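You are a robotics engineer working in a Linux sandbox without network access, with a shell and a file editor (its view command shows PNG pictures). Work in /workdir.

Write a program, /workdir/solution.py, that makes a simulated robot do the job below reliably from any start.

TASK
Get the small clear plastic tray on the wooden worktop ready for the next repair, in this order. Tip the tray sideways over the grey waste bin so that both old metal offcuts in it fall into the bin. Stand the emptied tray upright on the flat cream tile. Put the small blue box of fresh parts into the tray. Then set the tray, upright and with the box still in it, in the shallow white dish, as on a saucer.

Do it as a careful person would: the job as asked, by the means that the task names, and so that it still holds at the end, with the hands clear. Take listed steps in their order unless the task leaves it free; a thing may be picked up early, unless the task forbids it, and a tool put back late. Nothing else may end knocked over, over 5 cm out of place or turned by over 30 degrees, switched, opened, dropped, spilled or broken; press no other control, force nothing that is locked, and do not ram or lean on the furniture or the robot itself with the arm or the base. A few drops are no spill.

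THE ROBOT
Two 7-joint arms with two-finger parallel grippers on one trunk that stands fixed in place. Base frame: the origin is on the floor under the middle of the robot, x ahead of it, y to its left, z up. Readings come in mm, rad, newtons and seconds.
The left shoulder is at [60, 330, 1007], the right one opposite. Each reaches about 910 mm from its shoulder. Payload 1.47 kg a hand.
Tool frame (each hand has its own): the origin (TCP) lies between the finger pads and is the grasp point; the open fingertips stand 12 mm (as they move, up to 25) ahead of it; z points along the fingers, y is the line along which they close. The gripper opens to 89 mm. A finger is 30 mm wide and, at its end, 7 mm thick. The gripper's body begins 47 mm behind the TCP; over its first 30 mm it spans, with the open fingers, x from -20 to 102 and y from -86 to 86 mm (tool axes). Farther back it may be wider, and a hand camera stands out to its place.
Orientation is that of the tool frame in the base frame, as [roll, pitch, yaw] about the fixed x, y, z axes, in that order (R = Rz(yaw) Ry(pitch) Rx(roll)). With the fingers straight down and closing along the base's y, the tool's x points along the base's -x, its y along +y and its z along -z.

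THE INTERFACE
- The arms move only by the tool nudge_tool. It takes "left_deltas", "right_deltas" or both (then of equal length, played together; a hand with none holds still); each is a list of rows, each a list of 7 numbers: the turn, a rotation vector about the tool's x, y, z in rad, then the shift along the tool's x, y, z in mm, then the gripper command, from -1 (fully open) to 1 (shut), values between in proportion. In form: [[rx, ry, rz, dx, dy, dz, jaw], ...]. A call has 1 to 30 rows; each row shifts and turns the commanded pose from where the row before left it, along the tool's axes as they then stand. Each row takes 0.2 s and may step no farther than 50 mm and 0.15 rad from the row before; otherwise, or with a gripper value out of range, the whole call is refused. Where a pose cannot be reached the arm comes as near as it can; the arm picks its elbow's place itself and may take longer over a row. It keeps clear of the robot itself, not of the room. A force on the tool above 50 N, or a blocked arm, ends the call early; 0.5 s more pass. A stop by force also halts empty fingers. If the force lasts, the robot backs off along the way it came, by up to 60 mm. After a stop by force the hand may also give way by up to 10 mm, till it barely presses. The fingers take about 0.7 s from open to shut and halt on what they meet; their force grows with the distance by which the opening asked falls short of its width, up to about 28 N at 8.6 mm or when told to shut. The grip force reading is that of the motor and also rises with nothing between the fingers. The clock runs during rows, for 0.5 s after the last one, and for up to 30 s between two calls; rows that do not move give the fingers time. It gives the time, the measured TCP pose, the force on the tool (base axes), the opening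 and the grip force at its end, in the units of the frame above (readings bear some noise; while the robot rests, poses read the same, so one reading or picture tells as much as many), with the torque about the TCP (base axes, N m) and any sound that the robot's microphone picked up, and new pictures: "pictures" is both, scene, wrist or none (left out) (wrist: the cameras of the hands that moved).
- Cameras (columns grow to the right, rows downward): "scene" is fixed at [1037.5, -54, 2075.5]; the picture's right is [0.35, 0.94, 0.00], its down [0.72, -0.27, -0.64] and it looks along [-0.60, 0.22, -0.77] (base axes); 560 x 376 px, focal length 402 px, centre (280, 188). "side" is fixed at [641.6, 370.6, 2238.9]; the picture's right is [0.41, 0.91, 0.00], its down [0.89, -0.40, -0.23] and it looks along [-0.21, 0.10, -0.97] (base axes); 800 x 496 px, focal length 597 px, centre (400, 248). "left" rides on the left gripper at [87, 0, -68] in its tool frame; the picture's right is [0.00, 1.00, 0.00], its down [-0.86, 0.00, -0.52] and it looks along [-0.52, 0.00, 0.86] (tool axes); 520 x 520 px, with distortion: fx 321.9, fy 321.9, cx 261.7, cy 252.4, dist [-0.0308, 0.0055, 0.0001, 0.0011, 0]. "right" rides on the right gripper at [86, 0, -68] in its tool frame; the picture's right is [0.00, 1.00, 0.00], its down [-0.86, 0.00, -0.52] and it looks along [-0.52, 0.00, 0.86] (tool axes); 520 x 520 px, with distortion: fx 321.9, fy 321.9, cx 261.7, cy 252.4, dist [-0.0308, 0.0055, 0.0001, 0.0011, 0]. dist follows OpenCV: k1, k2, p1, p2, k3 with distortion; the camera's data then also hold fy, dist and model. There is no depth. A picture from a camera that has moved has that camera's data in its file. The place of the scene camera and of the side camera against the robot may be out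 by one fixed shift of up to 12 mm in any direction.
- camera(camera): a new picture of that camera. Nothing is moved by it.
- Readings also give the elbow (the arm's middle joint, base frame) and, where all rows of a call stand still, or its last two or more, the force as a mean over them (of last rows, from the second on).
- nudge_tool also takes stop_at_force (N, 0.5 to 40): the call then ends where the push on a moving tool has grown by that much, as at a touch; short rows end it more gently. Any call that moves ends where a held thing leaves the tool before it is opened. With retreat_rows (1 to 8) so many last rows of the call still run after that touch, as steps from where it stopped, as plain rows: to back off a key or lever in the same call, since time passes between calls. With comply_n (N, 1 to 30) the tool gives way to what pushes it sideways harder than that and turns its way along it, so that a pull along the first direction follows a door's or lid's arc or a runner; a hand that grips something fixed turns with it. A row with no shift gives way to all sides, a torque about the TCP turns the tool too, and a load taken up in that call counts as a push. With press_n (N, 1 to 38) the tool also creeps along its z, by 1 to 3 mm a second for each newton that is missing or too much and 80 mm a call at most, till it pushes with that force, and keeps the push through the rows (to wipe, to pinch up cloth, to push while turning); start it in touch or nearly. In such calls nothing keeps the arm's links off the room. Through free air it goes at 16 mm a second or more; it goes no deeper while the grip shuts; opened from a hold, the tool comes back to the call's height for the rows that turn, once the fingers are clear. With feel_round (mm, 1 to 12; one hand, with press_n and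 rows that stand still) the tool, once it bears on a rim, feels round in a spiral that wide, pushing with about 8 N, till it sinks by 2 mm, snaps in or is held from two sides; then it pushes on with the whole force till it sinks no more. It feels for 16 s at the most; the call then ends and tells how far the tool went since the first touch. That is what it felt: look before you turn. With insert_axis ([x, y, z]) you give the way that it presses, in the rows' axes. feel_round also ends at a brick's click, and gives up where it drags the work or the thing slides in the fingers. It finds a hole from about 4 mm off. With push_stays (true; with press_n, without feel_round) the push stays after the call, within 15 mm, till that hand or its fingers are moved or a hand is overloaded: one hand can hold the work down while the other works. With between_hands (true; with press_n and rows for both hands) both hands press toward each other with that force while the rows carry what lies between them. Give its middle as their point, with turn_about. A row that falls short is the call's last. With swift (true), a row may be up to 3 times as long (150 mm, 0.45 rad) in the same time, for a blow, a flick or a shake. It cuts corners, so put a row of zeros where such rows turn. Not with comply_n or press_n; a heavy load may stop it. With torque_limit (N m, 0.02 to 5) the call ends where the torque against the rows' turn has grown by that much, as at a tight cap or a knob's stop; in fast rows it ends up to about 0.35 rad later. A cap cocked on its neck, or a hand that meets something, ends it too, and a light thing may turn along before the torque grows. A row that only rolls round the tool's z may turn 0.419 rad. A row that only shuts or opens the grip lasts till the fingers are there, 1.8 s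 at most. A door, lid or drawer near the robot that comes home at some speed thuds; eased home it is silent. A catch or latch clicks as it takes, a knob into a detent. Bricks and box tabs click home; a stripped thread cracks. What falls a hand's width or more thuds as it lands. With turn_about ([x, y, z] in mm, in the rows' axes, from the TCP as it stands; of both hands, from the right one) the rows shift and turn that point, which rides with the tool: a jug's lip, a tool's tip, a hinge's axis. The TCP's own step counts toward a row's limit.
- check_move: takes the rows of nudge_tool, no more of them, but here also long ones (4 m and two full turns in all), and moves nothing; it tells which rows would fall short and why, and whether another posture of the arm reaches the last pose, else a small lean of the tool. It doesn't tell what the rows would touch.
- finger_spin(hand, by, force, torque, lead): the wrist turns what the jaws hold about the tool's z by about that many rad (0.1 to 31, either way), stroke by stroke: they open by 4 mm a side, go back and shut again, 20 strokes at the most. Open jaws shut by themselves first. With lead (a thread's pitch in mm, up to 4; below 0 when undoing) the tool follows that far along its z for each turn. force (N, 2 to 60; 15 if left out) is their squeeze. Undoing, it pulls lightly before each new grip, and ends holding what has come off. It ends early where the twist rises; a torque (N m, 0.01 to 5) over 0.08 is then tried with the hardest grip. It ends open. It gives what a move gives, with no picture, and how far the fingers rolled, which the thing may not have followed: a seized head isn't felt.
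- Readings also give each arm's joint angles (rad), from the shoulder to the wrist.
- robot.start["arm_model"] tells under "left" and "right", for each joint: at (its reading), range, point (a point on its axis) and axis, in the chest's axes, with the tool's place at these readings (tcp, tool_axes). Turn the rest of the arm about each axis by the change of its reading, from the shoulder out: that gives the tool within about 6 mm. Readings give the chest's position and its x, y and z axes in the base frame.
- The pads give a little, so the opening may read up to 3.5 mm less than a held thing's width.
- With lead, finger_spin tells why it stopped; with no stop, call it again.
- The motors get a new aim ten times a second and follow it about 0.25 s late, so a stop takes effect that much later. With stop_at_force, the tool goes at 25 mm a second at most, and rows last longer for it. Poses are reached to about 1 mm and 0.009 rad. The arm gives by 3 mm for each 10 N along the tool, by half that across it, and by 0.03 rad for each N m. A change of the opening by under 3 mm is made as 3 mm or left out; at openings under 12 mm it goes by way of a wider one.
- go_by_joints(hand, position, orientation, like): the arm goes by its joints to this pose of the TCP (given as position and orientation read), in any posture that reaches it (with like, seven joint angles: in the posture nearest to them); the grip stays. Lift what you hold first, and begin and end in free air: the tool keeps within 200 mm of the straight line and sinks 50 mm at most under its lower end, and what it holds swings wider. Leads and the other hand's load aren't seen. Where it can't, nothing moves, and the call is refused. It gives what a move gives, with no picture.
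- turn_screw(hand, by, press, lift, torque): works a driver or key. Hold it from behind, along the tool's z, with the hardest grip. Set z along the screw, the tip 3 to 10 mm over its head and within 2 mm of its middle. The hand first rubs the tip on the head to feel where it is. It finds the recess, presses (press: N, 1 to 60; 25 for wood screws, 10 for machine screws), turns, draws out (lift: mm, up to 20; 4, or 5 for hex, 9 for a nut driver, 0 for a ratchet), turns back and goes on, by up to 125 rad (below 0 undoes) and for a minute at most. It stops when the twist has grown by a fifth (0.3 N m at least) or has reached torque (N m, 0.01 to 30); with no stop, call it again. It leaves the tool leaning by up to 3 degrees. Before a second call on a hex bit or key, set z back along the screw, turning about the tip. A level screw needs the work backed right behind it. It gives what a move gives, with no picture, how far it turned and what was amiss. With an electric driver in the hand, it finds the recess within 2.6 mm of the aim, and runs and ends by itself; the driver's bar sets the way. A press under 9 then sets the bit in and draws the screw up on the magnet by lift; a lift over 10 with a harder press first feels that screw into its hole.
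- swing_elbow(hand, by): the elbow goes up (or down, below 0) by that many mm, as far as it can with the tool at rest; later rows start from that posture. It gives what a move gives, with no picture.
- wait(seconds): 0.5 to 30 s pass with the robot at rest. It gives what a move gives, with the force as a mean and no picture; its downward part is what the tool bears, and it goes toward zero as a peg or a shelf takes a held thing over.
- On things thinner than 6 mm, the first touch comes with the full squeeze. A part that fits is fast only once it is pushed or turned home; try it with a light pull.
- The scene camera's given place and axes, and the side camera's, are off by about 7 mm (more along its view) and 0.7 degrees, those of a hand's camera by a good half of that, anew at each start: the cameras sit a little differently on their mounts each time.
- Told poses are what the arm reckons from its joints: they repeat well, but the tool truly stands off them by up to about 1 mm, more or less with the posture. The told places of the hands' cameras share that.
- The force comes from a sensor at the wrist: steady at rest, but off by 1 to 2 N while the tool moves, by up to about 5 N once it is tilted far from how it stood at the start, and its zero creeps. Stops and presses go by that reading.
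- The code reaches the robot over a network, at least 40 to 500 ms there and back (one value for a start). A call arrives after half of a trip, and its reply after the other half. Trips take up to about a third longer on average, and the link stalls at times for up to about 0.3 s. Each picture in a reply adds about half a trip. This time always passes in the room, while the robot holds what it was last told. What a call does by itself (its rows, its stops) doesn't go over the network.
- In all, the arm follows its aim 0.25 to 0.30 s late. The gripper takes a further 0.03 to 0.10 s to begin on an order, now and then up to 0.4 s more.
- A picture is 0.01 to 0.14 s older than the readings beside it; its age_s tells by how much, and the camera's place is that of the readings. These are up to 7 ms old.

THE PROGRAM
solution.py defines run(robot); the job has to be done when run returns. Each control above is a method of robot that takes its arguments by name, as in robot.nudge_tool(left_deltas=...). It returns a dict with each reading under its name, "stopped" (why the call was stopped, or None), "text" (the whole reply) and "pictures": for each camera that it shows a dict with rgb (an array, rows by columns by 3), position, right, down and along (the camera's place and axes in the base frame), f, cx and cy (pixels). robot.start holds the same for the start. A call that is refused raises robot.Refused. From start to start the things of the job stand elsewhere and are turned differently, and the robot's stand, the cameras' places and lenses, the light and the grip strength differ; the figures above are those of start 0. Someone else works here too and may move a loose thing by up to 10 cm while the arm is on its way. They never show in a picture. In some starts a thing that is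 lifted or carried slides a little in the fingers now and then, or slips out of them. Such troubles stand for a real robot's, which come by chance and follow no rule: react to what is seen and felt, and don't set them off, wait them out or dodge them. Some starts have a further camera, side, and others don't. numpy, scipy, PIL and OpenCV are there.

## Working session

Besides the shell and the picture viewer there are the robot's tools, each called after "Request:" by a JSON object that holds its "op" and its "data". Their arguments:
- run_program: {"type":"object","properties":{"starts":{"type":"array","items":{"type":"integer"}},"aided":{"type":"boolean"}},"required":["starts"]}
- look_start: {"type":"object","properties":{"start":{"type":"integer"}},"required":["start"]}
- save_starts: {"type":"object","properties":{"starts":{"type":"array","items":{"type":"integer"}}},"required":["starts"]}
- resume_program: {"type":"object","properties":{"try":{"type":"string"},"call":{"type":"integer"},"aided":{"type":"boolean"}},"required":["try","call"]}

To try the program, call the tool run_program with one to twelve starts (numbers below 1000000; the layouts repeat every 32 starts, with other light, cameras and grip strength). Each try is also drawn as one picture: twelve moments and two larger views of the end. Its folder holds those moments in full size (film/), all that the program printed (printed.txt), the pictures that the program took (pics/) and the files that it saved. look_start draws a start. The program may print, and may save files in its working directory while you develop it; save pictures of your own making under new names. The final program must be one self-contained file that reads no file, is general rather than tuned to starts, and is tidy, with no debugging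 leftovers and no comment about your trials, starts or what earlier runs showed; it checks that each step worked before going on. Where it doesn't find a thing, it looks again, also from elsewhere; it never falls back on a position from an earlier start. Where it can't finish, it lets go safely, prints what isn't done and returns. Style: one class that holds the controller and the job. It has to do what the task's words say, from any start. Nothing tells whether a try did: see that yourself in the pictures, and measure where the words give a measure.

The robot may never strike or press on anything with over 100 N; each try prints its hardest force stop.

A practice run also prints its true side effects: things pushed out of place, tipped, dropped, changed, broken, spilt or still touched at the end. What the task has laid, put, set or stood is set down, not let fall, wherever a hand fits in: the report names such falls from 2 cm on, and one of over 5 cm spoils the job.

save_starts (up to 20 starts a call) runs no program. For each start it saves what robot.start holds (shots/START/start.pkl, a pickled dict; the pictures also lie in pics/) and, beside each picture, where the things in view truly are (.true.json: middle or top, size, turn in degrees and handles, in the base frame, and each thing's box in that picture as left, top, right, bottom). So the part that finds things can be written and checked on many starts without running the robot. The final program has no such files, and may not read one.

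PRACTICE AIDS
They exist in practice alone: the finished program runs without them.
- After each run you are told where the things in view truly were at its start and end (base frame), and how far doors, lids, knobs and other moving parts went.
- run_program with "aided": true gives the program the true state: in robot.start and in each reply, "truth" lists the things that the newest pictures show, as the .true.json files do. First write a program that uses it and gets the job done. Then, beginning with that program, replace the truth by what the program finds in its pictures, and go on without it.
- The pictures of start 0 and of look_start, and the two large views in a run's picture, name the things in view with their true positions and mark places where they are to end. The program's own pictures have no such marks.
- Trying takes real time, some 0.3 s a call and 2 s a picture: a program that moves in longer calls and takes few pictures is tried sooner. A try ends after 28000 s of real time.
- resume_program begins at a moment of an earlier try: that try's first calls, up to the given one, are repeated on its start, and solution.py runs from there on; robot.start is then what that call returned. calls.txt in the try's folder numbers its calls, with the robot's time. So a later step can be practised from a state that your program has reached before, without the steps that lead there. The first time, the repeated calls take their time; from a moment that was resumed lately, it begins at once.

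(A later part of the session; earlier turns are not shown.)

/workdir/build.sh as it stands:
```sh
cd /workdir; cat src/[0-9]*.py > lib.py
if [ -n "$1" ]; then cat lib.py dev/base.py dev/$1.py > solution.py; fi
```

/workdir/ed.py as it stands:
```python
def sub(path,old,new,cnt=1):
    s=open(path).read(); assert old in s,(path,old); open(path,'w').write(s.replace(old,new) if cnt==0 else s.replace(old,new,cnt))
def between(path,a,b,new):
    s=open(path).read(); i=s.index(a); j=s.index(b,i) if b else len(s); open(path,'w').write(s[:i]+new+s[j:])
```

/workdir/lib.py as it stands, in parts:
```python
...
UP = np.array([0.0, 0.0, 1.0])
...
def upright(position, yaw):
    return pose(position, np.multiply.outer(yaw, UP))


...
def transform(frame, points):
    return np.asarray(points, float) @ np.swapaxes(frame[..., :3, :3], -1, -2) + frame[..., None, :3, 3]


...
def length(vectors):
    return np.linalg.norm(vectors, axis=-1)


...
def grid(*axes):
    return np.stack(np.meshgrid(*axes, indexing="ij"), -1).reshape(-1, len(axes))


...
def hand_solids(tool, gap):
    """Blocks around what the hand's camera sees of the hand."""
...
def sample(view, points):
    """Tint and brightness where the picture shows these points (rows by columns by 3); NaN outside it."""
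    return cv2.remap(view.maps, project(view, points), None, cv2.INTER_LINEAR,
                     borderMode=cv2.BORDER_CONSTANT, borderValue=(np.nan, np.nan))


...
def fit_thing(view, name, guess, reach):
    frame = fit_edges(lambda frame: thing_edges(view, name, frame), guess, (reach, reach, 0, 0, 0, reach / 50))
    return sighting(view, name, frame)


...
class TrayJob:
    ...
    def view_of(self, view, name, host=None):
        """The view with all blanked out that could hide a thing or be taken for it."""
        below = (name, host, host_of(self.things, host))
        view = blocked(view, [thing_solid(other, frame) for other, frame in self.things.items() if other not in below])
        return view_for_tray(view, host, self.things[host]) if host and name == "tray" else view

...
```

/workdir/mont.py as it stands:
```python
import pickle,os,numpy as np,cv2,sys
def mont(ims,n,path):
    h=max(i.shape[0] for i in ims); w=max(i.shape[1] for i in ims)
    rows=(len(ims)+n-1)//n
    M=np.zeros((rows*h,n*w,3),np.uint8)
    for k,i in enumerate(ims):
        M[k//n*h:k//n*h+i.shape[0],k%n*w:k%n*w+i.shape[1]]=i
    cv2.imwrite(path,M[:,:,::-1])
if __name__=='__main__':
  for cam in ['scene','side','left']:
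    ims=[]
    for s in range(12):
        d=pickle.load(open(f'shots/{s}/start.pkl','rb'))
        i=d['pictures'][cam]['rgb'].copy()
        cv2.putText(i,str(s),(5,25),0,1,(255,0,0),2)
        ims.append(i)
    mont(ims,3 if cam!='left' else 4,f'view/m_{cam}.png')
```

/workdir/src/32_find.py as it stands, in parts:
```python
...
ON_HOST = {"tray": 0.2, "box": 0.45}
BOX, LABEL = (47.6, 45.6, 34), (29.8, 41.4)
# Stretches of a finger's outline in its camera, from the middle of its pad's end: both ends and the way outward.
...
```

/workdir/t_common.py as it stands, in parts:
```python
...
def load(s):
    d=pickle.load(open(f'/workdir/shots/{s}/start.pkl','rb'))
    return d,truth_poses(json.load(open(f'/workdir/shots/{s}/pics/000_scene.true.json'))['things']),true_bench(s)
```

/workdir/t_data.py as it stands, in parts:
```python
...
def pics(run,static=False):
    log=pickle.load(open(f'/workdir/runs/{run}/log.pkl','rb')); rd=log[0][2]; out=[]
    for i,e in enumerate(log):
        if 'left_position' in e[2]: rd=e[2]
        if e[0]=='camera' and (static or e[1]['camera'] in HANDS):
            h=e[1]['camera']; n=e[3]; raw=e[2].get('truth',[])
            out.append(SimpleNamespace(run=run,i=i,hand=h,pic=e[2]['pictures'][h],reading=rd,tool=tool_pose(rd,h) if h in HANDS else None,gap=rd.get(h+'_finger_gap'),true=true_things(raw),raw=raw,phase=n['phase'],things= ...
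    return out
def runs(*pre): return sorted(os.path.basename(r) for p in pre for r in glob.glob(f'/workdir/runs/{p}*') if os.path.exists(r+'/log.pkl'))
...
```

```bash
cd /workdir && cat src/30_see.py; cat dev/base.py dev/real.py; cat t_dbg2.py t_held3.py
```

```text
# ---------------------------------------------------------------------------------- pictures

def make_view(picture):
    """A picture as maps of tint (0 on wood, lower toward blue) and log brightness, with its camera."""
    rgb = cv2.GaussianBlur(np.asarray(picture["rgb"], np.float32), (0, 0), 0.8) + 6
    warmth, light = np.log(rgb[..., 0] / rgb[..., 2]), np.log(rgb.mean(2))
    wooden = (warmth > 0.5) & (warmth < 1.1) & (light > 3.5)
    for _ in range(3):
        wood = np.median(warmth[wooden]) if wooden.sum() > 500 else 0.65
        wooden = (np.abs(warmth - wood) < 0.15) & (light > 3.5)
    wood_light = np.median(light[wooden]) if wooden.sum() > 500 else np.median(light)
    return SimpleNamespace(camera=camera_pose(picture), focal=np.array([picture["f"], picture.get("fy", picture["f"])]),
                           centre=np.array([picture["cx"], picture["cy"]]) - 0.5,
                           dist=picture.get("dist", np.zeros(5)), blockers=[], bench=None, tray_only=False,
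                           maps=np.dstack([warmth - wood, light - wood_light]).astype(np.float32))


def project(view, points):
    local = transform(inverse(view.camera), points)
    depth = np.maximum(local[..., 2], 1e-3)
    x, y = np.clip(local[..., 0] / depth, -2, 2), np.clip(local[..., 1] / depth, -2, 2)
    k1, k2, p1, p2, k3 = view.dist
    square = x * x + y * y
    gain = 1 + square * (k1 + square * (k2 + square * k3))
    bent = np.stack([x * gain + 2 * p1 * x * y + p2 * (square + 2 * x * x),
                     y * gain + 2 * p2 * x * y + p1 * (square + 2 * y * y)], -1)
    return (bent * view.focal + view.centre).astype(np.float32)


def sample(view, points):
    """Tint and brightness where the picture shows these points (rows by columns by 3); NaN outside it."""
    return cv2.remap(view.maps, project(view, points), None, cv2.INTER_LINEAR,
                     borderMode=cv2.BORDER_CONSTANT, borderValue=(np.nan, np.nan))


def ramp(values, zero, one):
    return np.clip((values - zero) / (one - zero), 0, 1)


def plan_view(view, frame, xs, ys, height, blockers=()):
    """The picture laid onto a level plane of the frame; NaN where it shows something else."""
    points = transform(frame, grid(xs, ys, [height])).reshape(len(xs), len(ys), 3)
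    maps = sample(view, points)
    maps[hidden(blockers, view.camera[:3, 3], points)] = np.nan
    return maps[..., 0], maps[..., 1]


def correlate(evidence, pattern):
    return cv2.filter2D(np.nan_to_num(evidence).astype(np.float32), -1, pattern.astype(np.float32),
                        borderType=cv2.BORDER_CONSTANT)


def across(points, along, outward, eye):
    """Directions that cross an edge as the eye sees it, on its outward side."""
    normals = np.cross(along, points - eye)
    return normals * (np.sign((normals * outward).sum(-1)) / length(normals))[..., None]


def outline(body, eye, spacing):
    """Points on the outline of a block as the eye sees it, and outward directions across it."""
    eye = transform(body.back, [eye])[0]
    points, normals = [np.zeros((0, 3))], [np.zeros((0, 3))]
    for axis, first, second in itertools.product(range(3), (-1, 1), (-1, 1)):
        a, b, reach = (axis + 1) % 3, (axis + 2) % 3, body.half[axis]
        if (first * eye[a] > body.half[a]) != (second * eye[b] > body.half[b]):
            middle = np.zeros(3)
            middle[[a, b]] = first * body.half[a], second * body.half[b]
            span = 2 * reach * length((middle - eye)[[a, b]]) / length(middle - eye)
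            edge = middle + np.outer(np.linspace(-reach, reach, int(span / spacing) + 2)[1:-1], np.eye(3)[axis])
            points.append(edge)
            normals.append(across(edge, np.eye(3)[axis], edge, eye))
    return transform(body.frame, np.concatenate(points)), np.concatenate(normals) @ body.frame[:3, :3].T


def edges(view, points, normals, rate, blockers=(), band=0.0):
    """Edge points that a view shows, with the rule that rates the step from inside to outside.

    The step is taken over a band of the given width that lies outside the points.
    """
    eye, band = view.camera[:3, 3], np.broadcast_to(band, len(points))[:, None]
    shown = np.ones(len(points), bool)
    for probes in (points - 2 * normals, points + (band + 2) * normals) if len(points) else ():
        shown &= ~hidden([*blockers, *view.blockers], eye, probes) & ~np.isnan(sample(view, probes[None])[0, :, 0])
    return SimpleNamespace(view=view, points=points[shown], normals=normals[shown], band=band[shown], rate=rate,
                           pixel=length(points[shown] - eye)[:, None] / view.focal[0])


def rule(tint, light):
    """Rates a step by how much warmer and brighter it goes, from -1 to 1."""
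    return lambda step: np.tanh(tint * step[..., 0] + light * step[..., 1])


TO_WARMER, TO_COOLER, TO_BRIGHTER = rule(2.9, 0), rule(-2.9, 0), rule(0, 1.25)
# The way out from a pale thing on wood, from the tray on something pale, and from within a wall to its lit top.
OFF_PALE, OFF_RIM, ONTO_RIM = rule(2.5, -1), rule(7, -3), rule(0, 5)


def any_step(step):
    return np.tanh(np.hypot(step[..., 0], step[..., 1]) / 0.3)


def edge_rates(groups, motions=np.eye(4)[None], width=0.0):
    """How well each edge point lies on a step in its picture, after each of the motions."""
    rates = [np.zeros((len(motions), 0))]
    for group in groups:
        if len(group.points):
            reach = np.maximum(1.3 * group.pixel, width)
            inner, outer = (sample(group.view, transform(motions, group.points + offset * group.normals))
                            for offset in (-reach, group.band + reach))
            rates.append(np.nan_to_num(group.rate(outer - inner)))
    return np.hstack(rates)


def fit_edges(model, guess, spans, finest=0.1):
    """The pose near the guess whose model edges fit best; where they tell nothing, it keeps to the guess.

    model(pose) gives the edges; spans tells how far to search along and about the pose's own axes.
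    """
    spans = np.array(spans, float)
    free = spans > 0
    steps = np.zeros((7 ** free.sum(), 6))
    steps[:, free] = grid(*[np.linspace(-1, 1, 7)] * free.sum())
    found, shares, scale = guess, np.zeros(6), 1.0
    while scale * spans.max() > 1.5 * finest:
        tried = shares + scale * steps
        trials = guess @ pose((tried * spans)[:, :3], (tried * spans)[:, 3:])
        rates = edge_rates(model(found), trials @ inverse(found), max(0.25 * scale * spans.max(), 0.7))
        best = (rates.sum(1) - 3 * length(tried) ** 2).argmax()
        found, shares, scale = trials[best], tried[best], scale / 2
    return found


def furniture(bench, names=FURNITURE):
    return [solid(bench, *FURNITURE[name]) for name in names]


def search_bench(views, random):
    """The bench's pose, roughly: where its wood and its blue cabinet explain the colours best."""
    eyes, rays, tints = [], [], []
    for view in views:
        rows, columns = view.maps.shape[:2]
        pixels = grid(np.linspace(8, columns - 8, 26), np.linspace(8, rows - 8, 20))
        local = np.column_stack([(pixels - view.centre) / view.focal, np.ones(len(pixels))])
        rays.append(local @ view.camera[:3, :3].T)
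        eyes.append(np.tile(view.camera[:3, 3], (len(pixels), 1)))
        tints.append(sample(view, (eyes[-1] + 500 * rays[-1])[None])[0, :, 0])
    eyes, rays, tints = (np.concatenate(parts) for parts in (eyes, rays, tints))
    wood, blue = np.nan_to_num(ramp(np.abs(tints), 0.3, 0.15)), np.nan_to_num(ramp(tints, -0.75, -0.9))

    def benches(trials):
        return upright(trials * (1, 1, 0) + WORKTOP_Z * UP, trials[:, 2]) @ pose(-WORK_MIDDLE)

    def scores(trials):
        back = inverse(benches(trials))
        start = transform(back, eyes).astype(np.float32)
        along = (rays @ np.swapaxes(back[:, :3, :3], 1, 2)).astype(np.float32)
        top, shelf, cabinet = (entry(*FURNITURE[name], start, along) for name in ("worktop", "shelf", "cabinet"))
        planks = np.minimum(top, shelf)
        return (planks < cabinet) @ (2.5 * wood - 0.5 - blue) + (cabinet < planks) @ (4 * blue - 0.3 - 0.5 * wood)

    trials = random.uniform((100, -900, -np.pi), (1000, 900, np.pi), (5000, 3))
    for spread in (80, 50, 30, 20, 12, 8):
        rated = np.concatenate([scores(part) for part in np.array_split(trials, len(trials) // 100)])
        best = trials[np.argsort(-rated)[:int(spread / 2)]]
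        trials = np.concatenate([best, random.choice(best, 600) + random.normal(0, spread, (600, 3)) * (1, 1, 0.002)])
    return benches(best[:1])[0]


def fit_bench(views, guess, reach):
    def model(bench):
        groups = []
        for view, name in itertools.product(views, ("worktop", "shelf", "cabinet")):
            body, = furniture(bench, [name])
            others = furniture(bench, {"worktop", "shelf", "cabinet", "handles"} - {name})
            points, normals = outline(body, view.camera[:3, 3], 8 if name == "cabinet" else 20)
            near = transform(inverse(bench), points)[:, 0] < 900
            rate = TO_WARMER if name == "cabinet" else TO_COOLER
            groups.append(edges(view, points[near], normals[near], rate, others))
        return groups

    middle = pose(WORK_MIDDLE)
    found = fit_edges(lambda frame: model(frame @ inverse(middle)), guess @ middle, (reach, reach, 0, 0, 0, reach / 500), 0.4)
    return found @ inverse(middle)


def search_bin(views, bench):
    """The bin's pose, roughly: where a dull grey cone stands on the worktop."""
    cell, score = 5, 0
    xs, ys, span = np.arange(-200, 800, cell), np.arange(-200, 700, cell), np.arange(-160, 161, cell)
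    radius = np.hypot(*np.meshgrid(span, span))
    for view, share in itertools.product(views, (0, 0.5, 1)):
        tint, light = plan_view(view, bench, xs, ys, share * BIN_HEIGHT, view.blockers)
        grey = ramp(tint, -0.35, -0.5) * ramp(tint, -0.95, -0.8) * ramp(light, 0.6, 0.3)
        beyond = radius - BIN_FOOT - share * (BIN_RIM - BIN_FOOT)
        score = score + correlate(grey - 0.5 * ramp(tint, -0.35, -0.2), (beyond < 0) - 0.6 * (np.abs(beyond - 20) < 20))
    score[(xs < 50) | (xs > 500)] = score[:, (ys < 50) | (ys > 520)] = -np.inf
    i, j = np.unravel_index(score.argmax(), score.shape)
    return bench @ pose((xs[i], ys[j], 0))


def bin_edges(view, frame):
    angles = np.linspace(0, 2 * np.pi, 90, endpoint=False)
    ring = np.column_stack([np.cos(angles), np.sin(angles), 0 * angles])
    foot, top = frame[:3, 3] + BIN_FOOT * ring, frame[:3, 3] + BIN_RIM * ring + BIN_HEIGHT * UP
    facing = ((view.camera[:3, 3] - foot) * (ring - UP * (BIN_RIM - BIN_FOOT) / BIN_HEIGHT)).sum(1) > 0
    sides = [edges(view, np.linspace(foot[i], top[i], 25), np.tile(ring[i], (25, 1)), any_step)
             for i in np.flatnonzero(facing != np.roll(facing, 1))]
    return [edges(view, top, ring, any_step), edges(view, foot[facing], ring[facing], TO_WARMER), *sides]


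def fit_bin(views, guess, reach):
    return fit_edges(lambda frame: sum((bin_edges(view, frame) for view in views), []), guess, (reach, reach, 0, 0, 0, 0), 0.4)

# ======== dev layer
import pickle, time
NAMES={'screw tray':'tray','waste bin':'bin','ceramic soldering tile':'tile','motors box':'box','parts dish':'dish'}
def truth_poses(things):
    out={}
    for t in things:
        if t['name'] in NAMES and 'tilt' in t and 'centre' in t and (t['name']!='motors box' or sorted(t['size'])==[34,46,48]):
            n=NAMES[t['name']]; h=270 if n=='bin' else SIZE[n][2]
            out[n]=upright((*t['centre'][:2],t['centre'][2]-h/2),0 if n=='bin' else np.radians(t['yaw']+(90 if n in('tray','box') else 0)))
    return out
def short(T): return f"{np.round(T[:3,3],1).tolist()} y{np.degrees(yaw_of(T)):.0f}"
def desc(w):
    if not w.hand: return 'none'
    r=w.reach; sk=np.degrees(wrap(yaw_of(r['open']),np.pi/2)); return f"{w.step.name}->{w.step.host} {w.hand[0]} w{r['width']:2.0f} l{np.degrees(np.arcsin(r['grip'][2,0])):3.0f} s{sk:3.0f} c{w.cost:4.1f}"
class Dev(TrayJob):
    verbose=False
    def __init__(self,robot):
        super().__init__(robot); self.log=[('start',{},robot.start,None)]; self.note=None; self.phase='survey'; self.out=open('dev.txt','w')
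    def say(self,*a): print(f'[{len(self.log)-1}]',*a,file=self.out,flush=True)
    def call(self,control,**k):
        try: r=super().call(control,**k)
        except self.robot.Refused as e:
            self.say('REFUSED',control,e); raise
        h=self.held
        if 'truth' in r: self.watch_truth(r)
        self.log.append((control,k,r,dict(phase=self.phase,things=dict(self.things),bench=self.bench,emptied=self.emptied,held=dict(vars(h)) if h else None)))
        if h and 'truth' in r and control!='camera' and self.gap(h.hand)<h.gap+3:
            c=[t['centre'] for t in r['truth'] if NAMES.get(t['name'])==h.name and 'tilt' in t and 'centre' in t and (h.name!='box' or sorted(t['size'])==[34,46,48])]
            if c:
                c=transform(inverse(self.tool(h.hand)),c)[0]
                if hasattr(h,'c') and length(c-h.c)>3.6: self.say('  SLID',h.name,(c-h.c).round(1),'in thing',(h.grip[:3,:3]@(c-h.c)).round(1),f"t{r['time_s']} since grip {r['time_s']-h.t0:.1f} z{self.tool(h.hand)[2,3]:.0f} n{len(k.get(h.hand+'_deltas',[]))}")
                if not hasattr(h,'c'): h.t0=r['time_s']
                h.c=c
        h=k.get('hand') or ('left' if 'left_deltas' in k else 'right')
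        snd=[l for l in r['text'].split('\n') if 'sound' in l.lower() or 'heard' in l.lower()]
        if (self.verbose or r.get('stopped') or snd) and control!='camera':
            n=len(k.get(h+'_deltas',[]))
            self.say(f"  {control[:5]} {h[0]} n{n} t{r.get('time_s')} p{r.get(h+'_position')} gap {r.get(h+'_finger_gap')} gf {r.get(h+'_gripper_force')} F{r.get(h+'_ft_force')}", (r['stopped'] or '')[:110], *snd)
        return r
    def watch_truth(self,r):
        seen=self.__dict__.setdefault('seen',{}); held=self.held and (self.held.name,'box' if self.held.load is not None else '') or ()
        for n,f in truth_poses(r['truth']).items():
            if n in held or n in self.unchecked: seen.pop(n,None); continue
            if n in seen and length((f-seen[n])[:3,3])>8: self.say('MOVED',n,short(seen[n]),'->',short(f),self.phase)
            seen[n]=f
        for n in held: seen.pop(n,None)
    def save(self): pickle.dump(self.log,open('log.pkl','wb'))
    def plan_next(self):
        t=time.process_time(); w=super().plan_next(); self.say('PLAN',desc(w),f'{time.process_time()-t:.0f}s'); return w
    def plan_dish_shift(self,cost,rate):
        w=super().plan_dish_shift(cost,rate); self.say(f'dish cost {cost:.1f}',w and desc(w)); return w
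    def plan_carry(self,step,lift=0.):
        p=super().plan_carry(step,lift)
        if p is None: self.say('NO CARRY')
        elif 'pour' in p:
            t=p['pour'][-1]@inverse(self.held.grip); self.say(f"  pour c{p['cost']:.1f} tray at",((t@pose((0,0,9)))[:3,3]-self.things['bin'][:3,3]-270*UP).round(),'down in tray',(-t[2,:3]).round(2),'tool z',p['pour'][-1][:3,2].round(2))
        return p
    def lose(self): self.say('LOST',self.held.name); super().lose()
def _wrap(name):
    def f(self,*a,**k):
        old,self.phase=self.phase,name
        if name!='look_around': self.say(name)
        try: return getattr(TrayJob,name)(self,*a,**k)
        finally: self.phase=old if name=='put_aside' else 'after'
    return f
for _n in ('pick_up','pour','set_down','look_around','peek'): setattr(Dev,_n,_wrap(_n))
def go(cls,robot):
    j=cls(robot)
    try: j.run()
    finally: j.say('END',j.undone(),j.reading['time_s']); j.save()
class Real(Dev):
    def truth(self):
        return truth_poses(self.log[-1][2].get('truth',[]))
    def look(self,hand,overview=False):
        before=dict(self.things); g=self.held and self.held.grip; t=time.process_time()
        view=super().look(hand,overview); tr=self.truth(); out=[]
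        self.log[-1][3]['after']=dict(things=dict(self.things),held=dict(vars(self.held)) if self.held else None,clutter=self.clutter,bench=self.bench)
        for n in SIZE:
            if n in before and n not in self.things: out.append(f'FORGOT {n}')
            elif n in self.things and n not in before: out.append(f'found {n} {short(self.things[n])}')
            elif n in self.things and n in self.loose() and not near(before[n],self.things[n],8,.15): out.append(f'JUMP {n} {short(before[n])} -> {short(self.things[n])}')
            if n in tr and n in self.things:
                e=(self.things[n]@pose((0,0,SIZE[n][2]/2))-tr[n]@pose((0,0,SIZE[n][2]/2)))[:3,3]; y=np.degrees(wrap(yaw_of(self.things[n])-yaw_of(tr[n]),np.pi/2 if n=='box' else np.pi))
                if length(e)>6 or abs(y)>4 and lean_of(self.things[n])<.3: out.append(f'ERR {n} {e.round(1)} {y:.0f}')
        if self.held and g is not None and not near(g,self.held.grip,2,.04):
            d=inverse(g)@self.held.grip; out.append(f'slid {self.held.name} {difference(g,self.held.grip)[0].round(1)} {np.degrees(length(difference(g,self.held.grip)[1])):.0f}deg depth {grip_depth(self.held):.1f}')
        if out: self.say('  look','; '.join(out))
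        return view
    def check_empty(self,view):
        e=self.emptied; super().check_empty(view)
        if self.pours and not self.emptied: self.say('NOT EMPTY',e,self.thuds,self.pours)
    def size_up(self):
        g=self.held.grip; super().size_up(); h=self.held
        self.say(f'  grip {h.name} gap {h.gap} off {difference(g,h.grip)[0].round(1)} {np.degrees(difference(g,h.grip)[1][2]):.0f} bias {h.bias[:3,3].round(1)} {np.degrees(lean_of(h.bias)):.0f} depth {grip_depth(h):.1f}')
def run(robot): go(Real,robot)
from t_held2 import *
def one(r):
    out=[]
    for H in holds(r):
        p=H[0]; n=p.held.name
        if p.held.load is not None or n=='dish': continue
        j=TrayJob(SimpleNamespace(start=p.start)); j.bench=p.bench; j.camera_shifts[p.hand]=cal(p); j.things=dict(p.things); j.held=SimpleNamespace(**vars(p.held)); j.reading=p.reading
        v=altered(j.view(p.hand,p.pic),bench=None); v.blockers=hand_solids(p.tool,p.gap+(14 if p.gap>9 else 0)); F=p.true[n].frame; best=None
        for dz in (-7,-3.5,0,3.5):
            f=fit_edges(lambda f:thing_edges(v,n,f),shifted(F,dz*UP),(5,5,3,0,0,.05),.2); s=edge_rates(thing_edges(v,n,f)).mean()
            if best is None or s>best[0]: best=(s,f)
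        out.append(f"{n[0]}{best[1][2,3]-F[2,3]:+.0f}")
    return r[1:].replace('start','')+':'+','.join(out)
if __name__=='__main__': print(*Pool(2).map(one,runs('015','016','017')))
from t_held2 import *
import inspect
src=inspect.getsource(lib.fit_held); S=inspect.getsource(TrayJob.size_up)
def variant(name):
    s=src
    if 'U' in name: s=s.replace("return slid if slid.merit > still.merit + 3 else still","return slid if not hasattr(held,'sized') or slid.merit > still.merit + 3 else still")
    if 'P' in name: s=s.replace("0.7 * slide)","0.7 * slide * hasattr(held,'sized'))")
    if 'G' in name: s=s.replace("- 0.7 * slide","- 1.5*max(((inverse(guess)@frame@pivot)-pivot)[2,3],0)*(not getattr(held,'tipped',1)) - 0.7 * slide")
    if 'K' in name: s=s.replace("0.7 * slide","1.5 * slide")
    if 'W' in name: s=s.replace("(frame @ inverse(guess))[None])","(frame @ inverse(guess))[None], 1.0)").replace("(box @ inverse(guess @ held.load))[None])","(box @ inverse(guess @ held.load))[None], 1.0)")
    if 'R' in name: s=s.replace("def judged(frame, load):","def judged(frame, load, refit=False):").replace('box = fit_thing(view, "box", frame @ load, 6).frame','box = fit_thing(view, "box", frame @ load, 6).frame if refit else frame @ load').replace("judged(guess, held.load)","judged(guess, held.load, True)")
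    exec(s,lib.__dict__)
    if not hasattr(TrayJob,'su'): TrayJob.su=TrayJob.size_up
    def su(self): TrayJob.su(self); self.held.sized=True
    TrayJob.size_up=su
if __name__=='__main__':
    for v in sys.argv[1:]:
        variant(v); print('==',v)
        rows=sum(Pool(2).map(one,[r for r in runs('015','016','017') if r!='015_start27']),[]); report([w for w in rows if w[0] not in('dp',)])
```

```bash
cd /workdir && cat t_held2.py; cat t_common.py | head -60; ls runs; python -c "
import json
d=json.load(open('shots/0/pics/000_left.true.json')) if False else None
import glob
print(glob.glob('shots/0/*'), glob.glob('shots/0/pics/*'))
"; cat start0/pics/*true* 2>/dev/null | head -5
```

```text
# replays size_up + watch_held on logged holds; error = drift of the believed centre against the true one
from t_look import *
from multiprocessing import Pool
import lib,os
def holds(r):
    log=pickle.load(open(f'/workdir/runs/{r}/log.pkl','rb')); out=[]; cur=None
    for p in pics(r):
        if p.held and p.phase=='pick_up': cur=[p]; out.append(cur)
        elif p.held and cur and p.held.name in p.true: cur.append(p)
        elif not p.held: cur=None
    return [h for h in out if len(h)>1 and h[0].held.name in h[0].true]
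def one(r):
    rows=[]
    if r=='015_start21': return rows
    for H in holds(r):
        p=H[0]; j=TrayJob(SimpleNamespace(start=p.start)); j.bench=p.bench; j.camera_shifts[p.hand]=cal(p); j.things=dict(p.things); j.held=SimpleNamespace(**vars(p.held)); n=j.held.name
        def at(p): j.reading=p.reading; j.call=lambda *a,**k:{'pictures':{p.hand:p.pic}}
        def err(p): return transform(inverse(p.tool),[(p.tool@inverse(j.held.grip)@pose((0,0,SIZE[n][2]/2)))[:3,3],p.true[n].centre])
        at(p); j.size_up(); e0=err(p); R0=p.tool[:3,:3]; last=p
        for p in H[1:]:
            if p.gap<j.held.gap/3: break
            at(p); j.held.tipped=p.phase=='pour' and p.emptied and not last.emptied or p.phase=='pour' and last.phase=='pour'; t=time.process_time(); j.watch_held(j.view(p.hand)); t=time.process_time()-t; e=err(p); last=p
            d=R0@((e[0]-e[1])-(e0[0]-e0[1])); s=length(e[1]-e0[1])
            rows.append((n[0]+('+' if j.held.load is not None else '')+('p' if j.held.width<6 else ''),s>3.2,length(d[:2]),d[2],t,r,p.i))
    return rows
def report(rows,show=True):
    for k in sorted({w[:2] for w in rows}):
        a=np.array([w[2:5] for w in rows if w[:2]==k]); e=np.hypot(a[:,0],a[:,1])
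        print(k[0],'slid' if k[1] else 'still',len(a),'xy',np.percentile(a[:,0],[50,90,100]).round(1),'z',np.percentile(a[:,1],[0,5,50,95,100]).round(1),'>3.5:',(e>3.5).sum(),f't{a[:,2].mean():.2f}')
    if show: print(*sorted({w[5][1:].replace('start','')+w[0] for w in rows if np.hypot(w[2],w[3])>3.5}))
if __name__=='__main__':
    rows=sum(Pool(2).map(one,runs('015','016','017')),[]); pickle.dump(rows,open('rows3.pkl','wb')); report(rows)
import pickle,json,time,sys
from lib import *
NAMES={'screw tray':'tray','waste bin':'bin','ceramic soldering tile':'tile','motors box':'box','parts dish':'dish'}
def truth_poses(things):
    out={}
    for t in things:
        if t['name'] in NAMES and 'centre' in t:
            n=NAMES[t['name']]; out[n]=upright((*t['centre'][:2],t['foot_top_z'][0]),np.radians(t['yaw']+(90 if n in('tray','box') else 0)))
    return out
def true_bench(s):
    b=pickle.load(open('/workdir/bench_est.pkl','rb'))[s%32,'side']; a=0 if s%32 in (0,4) else -np.pi/4
    c=transform(upright((0,0,0),-a)@b,[[581,117,0]])[0][:2]-[581,117]; base=np.array([230,230] if a==0 else [182,233])
    c=base+50*np.round((c-base)/50)
    return upright((0,0,895),a)@pose((*c,0))
def load(s):
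    d=pickle.load(open(f'/workdir/shots/{s}/start.pkl','rb'))
    return d,truth_poses(json.load(open(f'/workdir/shots/{s}/pics/000_scene.true.json'))['things']),true_bench(s)
003_start3
004_start3
005_start3
006_start3
007_start3
008_start25
009_start0
009_start3
010_start3
011_start0
012_start1
012_start2
012_start4
012_start5
012_start6
012_start8
013_start0
013_start10
013_start11
013_start12
013_start13
013_start2
013_start5
013_start6
013_start7
013_start9
014_start14
014_start15
014_start16
014_start17
014_start18
014_start19
015_start15
015_start20
015_start21
015_start22
015_start23
015_start24
015_start26
015_start27
015_start28
015_start29
016_start0
016_start1
016_start12
016_start18
016_start2
016_start21
016_start27
016_start6
017_start14
017_start15
017_start18
017_start30
017_start34
017_start4
017_start44
017_start7
['shots/0/start.pkl', 'shots/0/pics'] ['shots/0/pics/000_scene.png', 'shots/0/pics/000_left.json', 'shots/0/pics/000_left.png', 'shots/0/pics/000_side.true.json', 'shots/0/pics/000_scene.json', 'shots/0/pics/000_scene.true.json', 'shots/0/pics/000_right.true.json', 'shots/0/pics/000_right.png', 'shots/0/pics/000_left.true.json', 'shots/0/pics/000_side.json', 'shots/0/pics/000_right.json', 'shots/0/pics/000_side.png']
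```

```bash
cd /workdir && cat t_look.py; cat d.sh; sh d.sh 017_15 | head -60
```

```text
# t_look.py RUN:CALL[:name[:mm]] ...  pictures with what the program knew after the look
from t_data import *
from mont import mont
def state(run,i):
    log=pickle.load(open(f'/workdir/runs/{run}/log.pkl','rb')); p=[p for p in pics(run) if p.i<=i][-1]; i=p.i
    p.after=log[i][3].get('after') or dict(things=log[i+1][3]['things'],held=log[i+1][3]['held'],clutter=[],bench=p.bench); return p
def job_at(p,after=False):
    j=TrayJob(SimpleNamespace(start=p.start)); j.reading=p.reading; j.bench=p.after['bench']; j.things=dict(p.after['things'] if after else p.things)
    h=p.after['held'] if after else (p.held and vars(p.held)); j.held=h and SimpleNamespace(**h); j.camera_shifts[p.hand]=cal(p); j.clutter=p.after['clutter']
    v=j.view(p.hand,p.pic); return j,v,blocked(v,furniture(j.bench,('cabinet','handles','shelf')))
if __name__=='__main__':
    ims=[]; px=440
    for a in sys.argv[1:]:
        a=a.split(':'); run=a[0].replace('_','_start'); p=state(run,int(a[1])); j,v0,v=job_at(p,True)
        T={**p.things,**j.things}
        if len(a)>2:
            F=T.get(a[2]); F=p.true[a[2]].frame if F is None else F
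            im,M=zoom(p,v,F[:3,3]+9*UP,float(a[3]) if len(a)>3 else 75,px)
        else: M=np.array([[px/520,0,0],[0,px/520,0]]); im=cv2.resize(p.pic['rgb'],(px,px),interpolation=cv2.INTER_AREA)
        for n,F in T.items():
            if n=='bin': continue
            if len(a)>2 and n==a[2] or n not in j.loose():
                if n in j.loose(): draw_edges(im,M,thing_edges(j.view_of(v,n,host_of(T,n)),n,F))
                else: draw_edges(im,M,thing_edges(blocked(altered(v0,bench=None),[thing_solid('box',T['box'])] if n=='tray' and j.held.load is not None else []),n,F@(j.held.bias if n==j.held.name else np.eye(4))))
            elif (inverse(v.camera)@F)[2,3]>60: draw_box(im,M,v,F,SIZE[n],(255,0,255) if n in j.things else (255,0,0))
        for c in j.clutter:
            ij=np.argwhere(np.abs(c.field-2)<3); P=transform(j.bench,np.column_stack([ij*CELL,0*ij[:,0]]))
            for q in (project(v,P)@M[:,:2].T+M[:,2]).round().astype(int).tolist(): cv2.circle(im,q,0,(0,255,255),-1)
        cv2.putText(im,':'.join(a),(3,15),0,.5,(255,0,255),1); ims.append(im)
    mont(ims,min(len(ims),4),'view/m.png')
# dev log without the quiet lines
for r in "$@"; do echo "== $r"; grep -vE 'the force on the tool changed|\] (pick_up|pour|set_down)$|dish cost .* None$|  pour c|heard: thud, thud$|   grip .* off \[ *-?[01]\.[0-9]* +-?[01]\.[0-9]* +-?[01]\.[0-9]* *\]' runs/$(echo $r | sed 's/_/_start/')/dev.txt | sed -E 's/ p\[.*F\[[^]]*\]//; s/found ([a-z]+) \[[^]]*\] y-?[0-9]+/+\1/g; s/  +/ /g' | grep -v 'look +dish; +tile; +tray; +box$' | cut -c1-150 | uniq | awk '/PLAN/{printf "%s %s%s%s%s%s%s | ",$1,$3,$4,$5,$6,$7,$8; next} {print}'; done
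== 017_15
[5] tray->tilerw3l50 | [23] nudge r n22 t41.8 heard: thud, thud, thud
[25] look slid tray [ 0. -1.6 1.6] 2deg depth 12.4
[29] look slid tray [-0. 1.3 4.1] 2deg depth 8.2
[37] box->Nonelw47l50s | [75] box->trayrw47l60s-23 | [93] MOVED box [742.0, 143.0, 895.0] y16 -> [738.0, 151.0, 895.0] y4 pick_up
[95] grip box gap 52.1 off [ 1.3 -8.9 0.4] -3 bias [-0. -0. -2.4] 1 depth 16.2
[97] look slid box [-0.1 -0.3 2. ] 0deg depth 14.2
[99] look slid box [-0.5 -2.9 -0.2] 4deg depth 13.4
[100] SLID box [1.5 1.1 6. ] in thing [ 2.2 5.7 -1.2] t169.6 since grip 5.2 z1017 n8
[101] look ERR box [-2.4 2.9 0.4] 14; slid box [-0.7 -3.5 -0.7] 3deg depth 14.8
[103] look ERR box [-2.1 3.4 1.3] 14
[109] look ERR box [-1.5 2.6 1. ] 14
[111] look ERR box [-1.7 3. 0.9] 14
[113] look ERR box [-2.6 3.8 0.5] 14
[120] look ERR box [-1.5 3.9 0.4] 14
[122] look ERR box [-1.5 3.4 1. ] 14
[124] look ERR box [-1.7 2.7 1.1] 14
[130] look ERR box [-2. 3.3 1.1] 14
[132] look ERR box [-1.7 3.7 0.2] 14
[134] look ERR box [-2. 2.9 0.9] 14
[140] look ERR box [-1.6 2.8 0.6] 13
[142] look ERR box [-2.4 2.8 0.3] 13
[144] look ERR box [-1.7 2.7 1.1] 13
[149] look ERR box [-2.3 4.1 0.4] 14
[151] look ERR box [-1.9 3.3 1.5] 13
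[153] look ERR box [-1.4 3.4 0.3] 14
[160] look ERR box [-2.3 1.7 2.9] 11
[162] look ERR box [-3.7 1.8 1. ] 11; slid box [-0.4 -2.3 1.3] 3deg depth 12.9
[164] look ERR box [-3.7 1.9 0.7] 11
[171] look ERR box [-1.7 0.8 0. ] 5
[171] box->trayrw47l50s | [196] tray->dishrw3l40 | [215] look slid tray [ 0. -0.4 3. ] 0deg depth 9.2
[230] END [] 335.3
```

```bash
cd /workdir && export OMP_NUM_THREADS=1 OPENBLAS_NUM_THREADS=1 && python t_look.py 017_15:95:box:45 017_15:101:box:45 017_15:91:box:45 017_7:74:box:45; cat t_data.py
```

```text
from t_common import *
import glob,os
np.set_printoptions(suppress=True,linewidth=200,precision=2)
def true_things(raw):
    out={}
    for t in raw:
        if t['name'] in NAMES and 'centre' in t and 'tilt' in t and (t['name']!='motors box' or sorted(t['size'])==[34,46,48]):
            n=NAMES[t['name']]; h=270 if n=='bin' else SIZE[n][2]
            out[n]=SimpleNamespace(frame=upright((*t['centre'][:2],t['centre'][2]-h/2),0 if n=='bin' else np.radians(t['yaw']+(90 if n in('tray','box') else 0))),tilt=t['tilt'],centre=np.array(t['centre']))
    return out
def pics(run,static=False):
    log=pickle.load(open(f'/workdir/runs/{run}/log.pkl','rb')); rd=log[0][2]; out=[]
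    for i,e in enumerate(log):
        if 'left_position' in e[2]: rd=e[2]
        if e[0]=='camera' and (static or e[1]['camera'] in HANDS):
            h=e[1]['camera']; n=e[3]; raw=e[2].get('truth',[])
            out.append(SimpleNamespace(run=run,i=i,hand=h,pic=e[2]['pictures'][h],reading=rd,tool=tool_pose(rd,h) if h in HANDS else None,gap=rd.get(h+'_finger_gap'),true=true_things(raw),raw=raw,phase=n['phase'],things=n['things'],held=n['held'] and SimpleNamespace(**n['held']),bench=n['bench'],emptied=n['emptied'],start=log[0][2]))
    return out
def runs(*pre): return sorted(os.path.basename(r) for p in pre for r in glob.glob(f'/workdir/runs/{p}*') if os.path.exists(r+'/log.pkl'))
def crop(p,centre,r=110,k=2):
    v=make_view(p.pic); c=project(v,[centre])[0]
    M=np.array([[k,0,k*(r-c[0])],[0,k,k*(r-c[1])]],float)
    return cv2.warpAffine(p.pic['rgb'],M,(2*r*k,2*r*k),flags=cv2.INTER_CUBIC),M
_cal={}
def cal(p):
    if (p.run,p.hand) not in _cal: _cal[p.run,p.hand]=camera_shift(make_view(p.start['pictures'][p.hand]),tool_pose(p.start,p.hand),p.start[p.hand+'_finger_gap'])
    return _cal[p.run,p.hand]
def view_of(p):
    v=make_view(p.pic); v.camera=shifted(v.camera,p.tool[:3,:3]@cal(p)); v.blockers=hand_solids(p.tool,p.gap); return v
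def draw_box(im,M,v,F,size,col=(255,0,0)):
    x,y,z=size; P=grid((-x/2,x/2),(-y/2,y/2),(0,z)); q=project(v,transform(F,P))@M[:,:2].T+M[:,2]
    for i in range(8):
        for j in (1,2,4):
            if not i&j:
                a,b=q[i],q[i|j]
                for t0,t1 in ((0,.25),(.75,1)): cv2.line(im,tuple((16*(a+(b-a)*t0)).round().astype(int).tolist()),tuple((16*(a+(b-a)*t1)).round().astype(int).tolist()),col,1,cv2.LINE_AA,4)
def zoom(p,v,centre,mm=75,px=480):
    c=project(v,[centre])[0]; r=mm*v.focal[0]/(inverse(v.camera)@np.append(centre,1))[2]; k=px/2/r
    M=np.array([[k,0,k*(r-c[0])],[0,k,k*(r-c[1])]],float)
    return cv2.warpAffine(p.pic['rgb'],M,(px,px),flags=cv2.INTER_CUBIC),M
def draw_edges(im,M,groups):
    for g in groups:
        if not len(g.points): continue
        q=project(g.view,g.points)@M[:,:2].T+M[:,2]
        for a,r in zip(q,edge_rates([g])[0]): cv2.circle(im,tuple(a.round().astype(int).tolist()),2,(0,255,0) if r>.5 else (255,255,0) if r>.2 else (255,0,0),-1)
def scene_of(p):
    T={n:t.frame for n,t in p.true.items()}; allT={**p.things,**T}
    if p.held:
        allT[p.held.name]=p.tool@inverse(p.held.grip)
        if p.held.load is not None: allT['box']=allT['tray']@p.held.load
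    return T,allT
def full_view(p,n,allT):
    v=view_of(p); v.bench=p.bench
    return blocked(v,[thing_solid(m,f) for m,f in allT.items() if m!=n]+furniture(p.bench,['cabinet','shelf','handles']))
```

View /workdir/view/m.png

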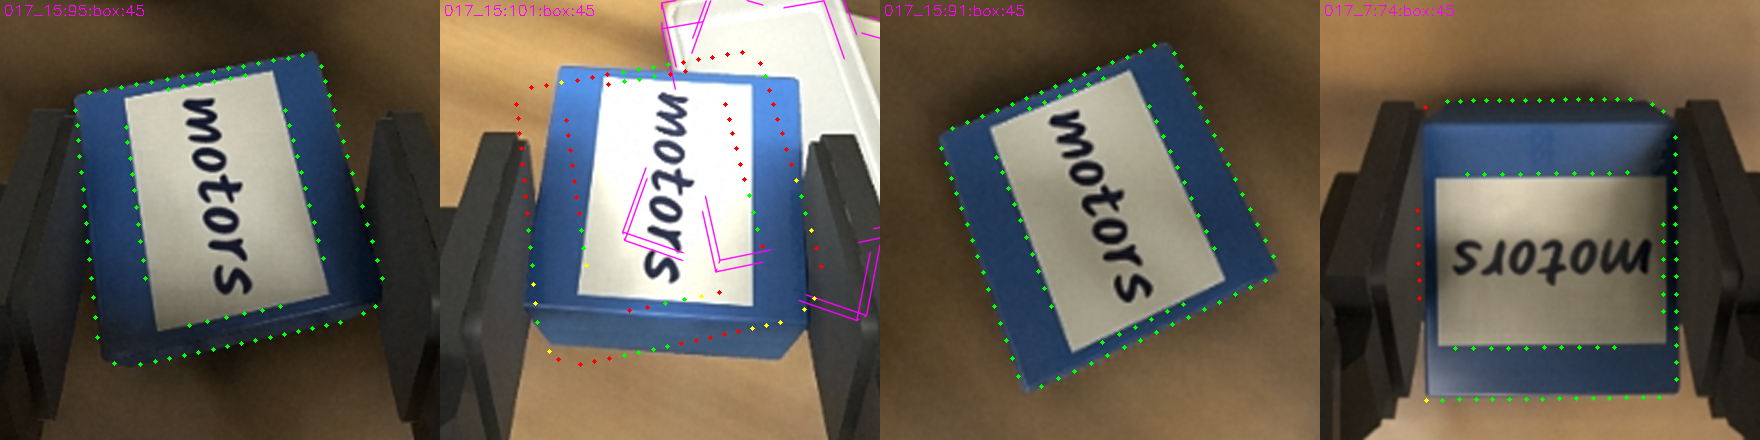

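```bash
cd /workdir && export OMP_NUM_THREADS=1 OPENBLAS_NUM_THREADS=1 && cat > t_boxcal.py <<'E'
from t_data import *
import lib
from multiprocessing import Pool
def one(r):
    out=[]
    for p in pics(r):
        if 'box' not in p.true or p.true['box'].tilt>1 or p.phase!='pick_up' or abs(p.true['box'].frame[2,3]-895)>1.5: continue
        v=view_of(p); v.blockers=hand_solids(p.tool,p.gap+(9 if p.held else 0)); F=p.true['box'].frame; d=length(F[:3,3]+34*UP-v.camera[:3,3])
        if d>260: continue
        s=fit_thing(v,'box',F,6)
        if s.mean<.6 or s.share<.6: continue
        # per-edge offsets of the strongest step, in the plane of the top
        f=s.frame; ends=grid((-9,9),(-17.5,17.5),[34]); a,b=sample(v,transform(f,[ends,ends[:,[1,0,2]]]))[...,0]
        f=f@upright((0,0,0),np.pi/2*(np.nansum(b-a)>0)); row=[]
        for ax,half,sign in ((0,14.9,-1),(1,20.7,-1),(0,23.8,1),(1,22.8,1)):
            w=[]
            for sg in (1,-1):
                o=np.arange(-2.6,2.6,.1); t=np.linspace(-10,10,21)
                P=np.zeros((len(o),len(t),3)); P[...,ax]=sg*(half+o[:,None]); P[...,1-ax]=t; P[...,2]=34
                m=np.nanmean(sample(v,transform(f,P))[...,0],1); g=sign*np.gradient(m); k=np.nanargmax(g) if np.isfinite(g).any() else 0
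                w.append(half+o[k] if 3<k<len(o)-4 and g[k]>.015 else np.nan)
            row.append(sum(w))
        out.append((d,v.camera[2,3]-929,*row))
    return out
if __name__=='__main__':
    a=np.array(sum(Pool(2).map(one,runs('015','016','017')),[]))
    for lo,hi in ((0,100),(100,125),(125,160),(160,210),(210,260)):
        b=a[(a[:,0]>lo)&(a[:,0]<=hi)]
        if len(b): print(lo,hi,len(b),np.nanmedian(b,0).round(2),np.nanstd(b,0).round(2))
E
python t_boxcal.py 2>/dev/null
```

```text
100 125 22 [120.8  116.65  29.1   40.7   45.85  45.05] [2.86 3.29 0.36 0.43 1.05 1.34]
125 160 19 [144.21 126.84  29.7   41.2   47.6   45.2 ] [14.37 20.81  0.4   0.36  1.36  0.75]
160 210 37 [168.43 158.68  29.8   41.1   47.6   45.6 ] [14.56 16.37  0.36  0.32  0.77  0.46]
210 260 52 [233.29 217.47  30.4   41.3   48.5   46.4 ] [10.78 37.45  0.45  0.36  0.98  0.78]
```

```bash
cd /workdir && export OMP_NUM_THREADS=1 OPENBLAS_NUM_THREADS=1 && python - <<'E'
from ed import *
sub('src/32_find.py',"BOX, LABEL = (47.6, 45.6, 34), (29.8, 41.4)","BOX, LABEL = (47.0, 45.2, 33.5), (29.3, 40.9)")
E
sh build.sh real && python t_dbg2.py && python t_held3.py 0 RUW
```

```text
15_15:t-0,b-1,b-3 15_20:t-2,b-3 15_21:t+0,t-7 15_22:t-1,b-1 15_23:t-0,b-2 15_24:t-2,b-6 15_26:t-1,b-3 15_27:t-1,b-3,t+0 15_28:t-1,b-1 15_29:t-0,b-4 16_0:t-1,b-2 16_1:t+2,b-3 16_12:t+1,b-0 16_18:t-2,b-2 16_2:t-0,b-3 16_21:t-0,b-2 16_27:t-1,b-1 16_6:t-1,b-1 17_14:t-1,b-3 17_15:t-0,b-0,b-0,b-3 17_18:t-1,b-2,b-2 17_30:t-1,b-4 17_34:t+0,t-0,b-2 17_4:t+0,t-1,b-2 17_44:t-0,b-2 17_7:t-1,b-3
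== 0
b still 96 xy [0.7 1.8 2.5] z [-3.4 -2.8 -1.   0.6  3.2] >3.5: 3 t0.13
b slid 23 xy [2.2 2.8 3.5] z [-2.  -1.   0.6  1.4  1.7] >3.5: 1 t0.12
t still 77 xy [0.8 1.7 3.1] z [-3.7 -2.8 -0.9  0.5  1.2] >3.5: 2 t0.18
t slid 19 xy [0.7 1.2 1.6] z [-2.8 -2.8 -1.2 -0.4 -0.3] >3.5: 0 t0.16
t+ still 36 xy [0.7 1.3 1.7] z [-2.4 -1.3 -0.2  0.8  1.3] >3.5: 0 t0.50
t+p still 45 xy [0.9 1.8 6.6] z [-4.3 -3.1 -0.5  0.9  1.7] >3.5: 3 t0.40
t+p slid 3 xy [1.7 1.7 1.7] z [-1.4 -1.4 -1.  -1.  -1. ] >3.5: 0 t0.47
tp still 48 xy [0.7 1.5 3.7] z [-0.9 -0.7  0.2  1.6  2.1] >3.5: 1 t0.10
tp slid 24 xy [1.2 2.2 2.9] z [-1.2 -1.1 -0.2  1.5  1.6] >3.5: 0 t0.11
15_15t+p 15_29tp 16_21t+p 17_15b 17_18b 17_18t 17_34t 17_34t+p 17_7b
== RUW
b still 96 xy [0.7 1.4 2.5] z [-1.9 -1.6 -0.2  0.9  3.2] >3.5: 1 t0.12
b slid 23 xy [2.5 3.  3.5] z [-2.  -1.   1.   1.5  1.6] >3.5: 1 t0.12
t still 77 xy [0.8 1.9 3.7] z [-3.5 -2.7 -0.4  0.5  1.5] >3.5: 3 t0.16
t slid 19 xy [0.7 1.2 1.6] z [-2.5 -2.2 -1.1 -0.1  0.2] >3.5: 0 t0.16
t+ still 36 xy [0.7 1.5 1.7] z [-2.1 -1.4 -0.1  0.8  0.9] >3.5: 0 t0.26
t+p still 45 xy [0.8 1.6 2. ] z [-3.8 -2.3 -0.2  1.1  1.4] >3.5: 1 t0.20
t+p slid 3 xy [1.3 1.4 1.4] z [4.1 4.1 4.5 4.5 4.5] >3.5: 3 t0.20
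tp still 48 xy [0.7 1.4 1.9] z [-1.1 -0.8  0.2  1.6  2. ] >3.5: 0 t0.10
tp slid 24 xy [1.3 2.2 2.7] z [-1.7 -1.6 -0.6  1.7  2. ] >3.5: 0 t0.11
15_24t 15_28t+p 16_0t 16_21t+p 17_15b 17_7b/workdir/t_dbg2.py:10: RuntimeWarning: Mean of empty slice.
  f=fit_edges(lambda f:thing_edges(v,n,f),shifted(F,dz*UP),(5,5,3,0,0,.05),.2); s=edge_rates(thing_edges(v,n,f)).mean()
numpy/_core/_methods.py:144: RuntimeWarning: invalid value encountered in scalar divide
  ret = ret.dtype.type(ret / rcount)
```

```bash
cd /workdir && export OMP_NUM_THREADS=1 OPENBLAS_NUM_THREADS=1 && python t_held3.py UW RU 2>/dev/null
```

```text
== UW
b still 96 xy [0.7 1.4 2.5] z [-1.9 -1.6 -0.2  0.9  3.2] >3.5: 1 t0.12
b slid 23 xy [2.5 3.  3.5] z [-2.  -1.   1.   1.5  1.6] >3.5: 1 t0.12
t still 77 xy [0.8 1.9 3.7] z [-3.5 -2.7 -0.4  0.5  1.5] >3.5: 3 t0.16
t slid 19 xy [0.7 1.2 1.6] z [-2.5 -2.2 -1.1 -0.1  0.2] >3.5: 0 t0.15
t+ still 36 xy [0.7 1.4 1.6] z [-3.1 -2.2 -0.2  0.8  0.9] >3.5: 1 t0.46
t+p still 45 xy [1.  4.7 7.4] z [-3.8 -2.8 -0.4  0.7  1. ] >3.5: 7 t0.39
t+p slid 3 xy [1.7 1.7 1.7] z [-1.4 -1.3 -1.  -1.  -1. ] >3.5: 0 t0.38
tp still 48 xy [0.7 1.4 1.9] z [-1.1 -0.8  0.2  1.6  2. ] >3.5: 0 t0.10
tp slid 24 xy [1.3 2.2 2.7] z [-1.7 -1.6 -0.6  1.7  2. ] >3.5: 0 t0.11
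15_15t+p 15_24t 15_24t+ 16_0t 17_15b 17_18t+p 17_34t+p 17_7b
== RU
b still 96 xy [0.6 1.6 2.5] z [-3.1 -1.9 -0.7  0.6  3.2] >3.5: 1 t0.12
b slid 23 xy [2.3 2.8 3.5] z [-2.  -1.   1.   1.6  1.9] >3.5: 1 t0.12
t still 77 xy [0.8 1.7 3.1] z [-3.6 -2.6 -0.6  0.3  0.5] >3.5: 1 t0.16
t slid 19 xy [0.7 1.2 1.6] z [-2.8 -2.2 -1.2 -0.1 -0. ] >3.5: 0 t0.16
t+ still 36 xy [0.7 1.6 2. ] z [-2.1 -1.4  0.   0.8  1.3] >3.5: 0 t0.26
t+p still 45 xy [0.9 1.7 2.2] z [-3.8 -2.3 -0.1  1.3  1.4] >3.5: 1 t0.21
t+p slid 3 xy [1.8 1.8 1.8] z [-2.  -1.9 -1.6 -1.5 -1.5] >3.5: 0 t0.21
tp still 48 xy [0.7 1.5 3.7] z [-0.9 -0.8  0.1  1.4  1.9] >3.5: 1 t0.11
tp slid 24 xy [1.1 2.1 2.9] z [-1.3 -1.1 -0.4  1.6  1.8] >3.5: 0 t0.11
15_29tp 16_21t+p 17_15b 17_34t 17_7b
```

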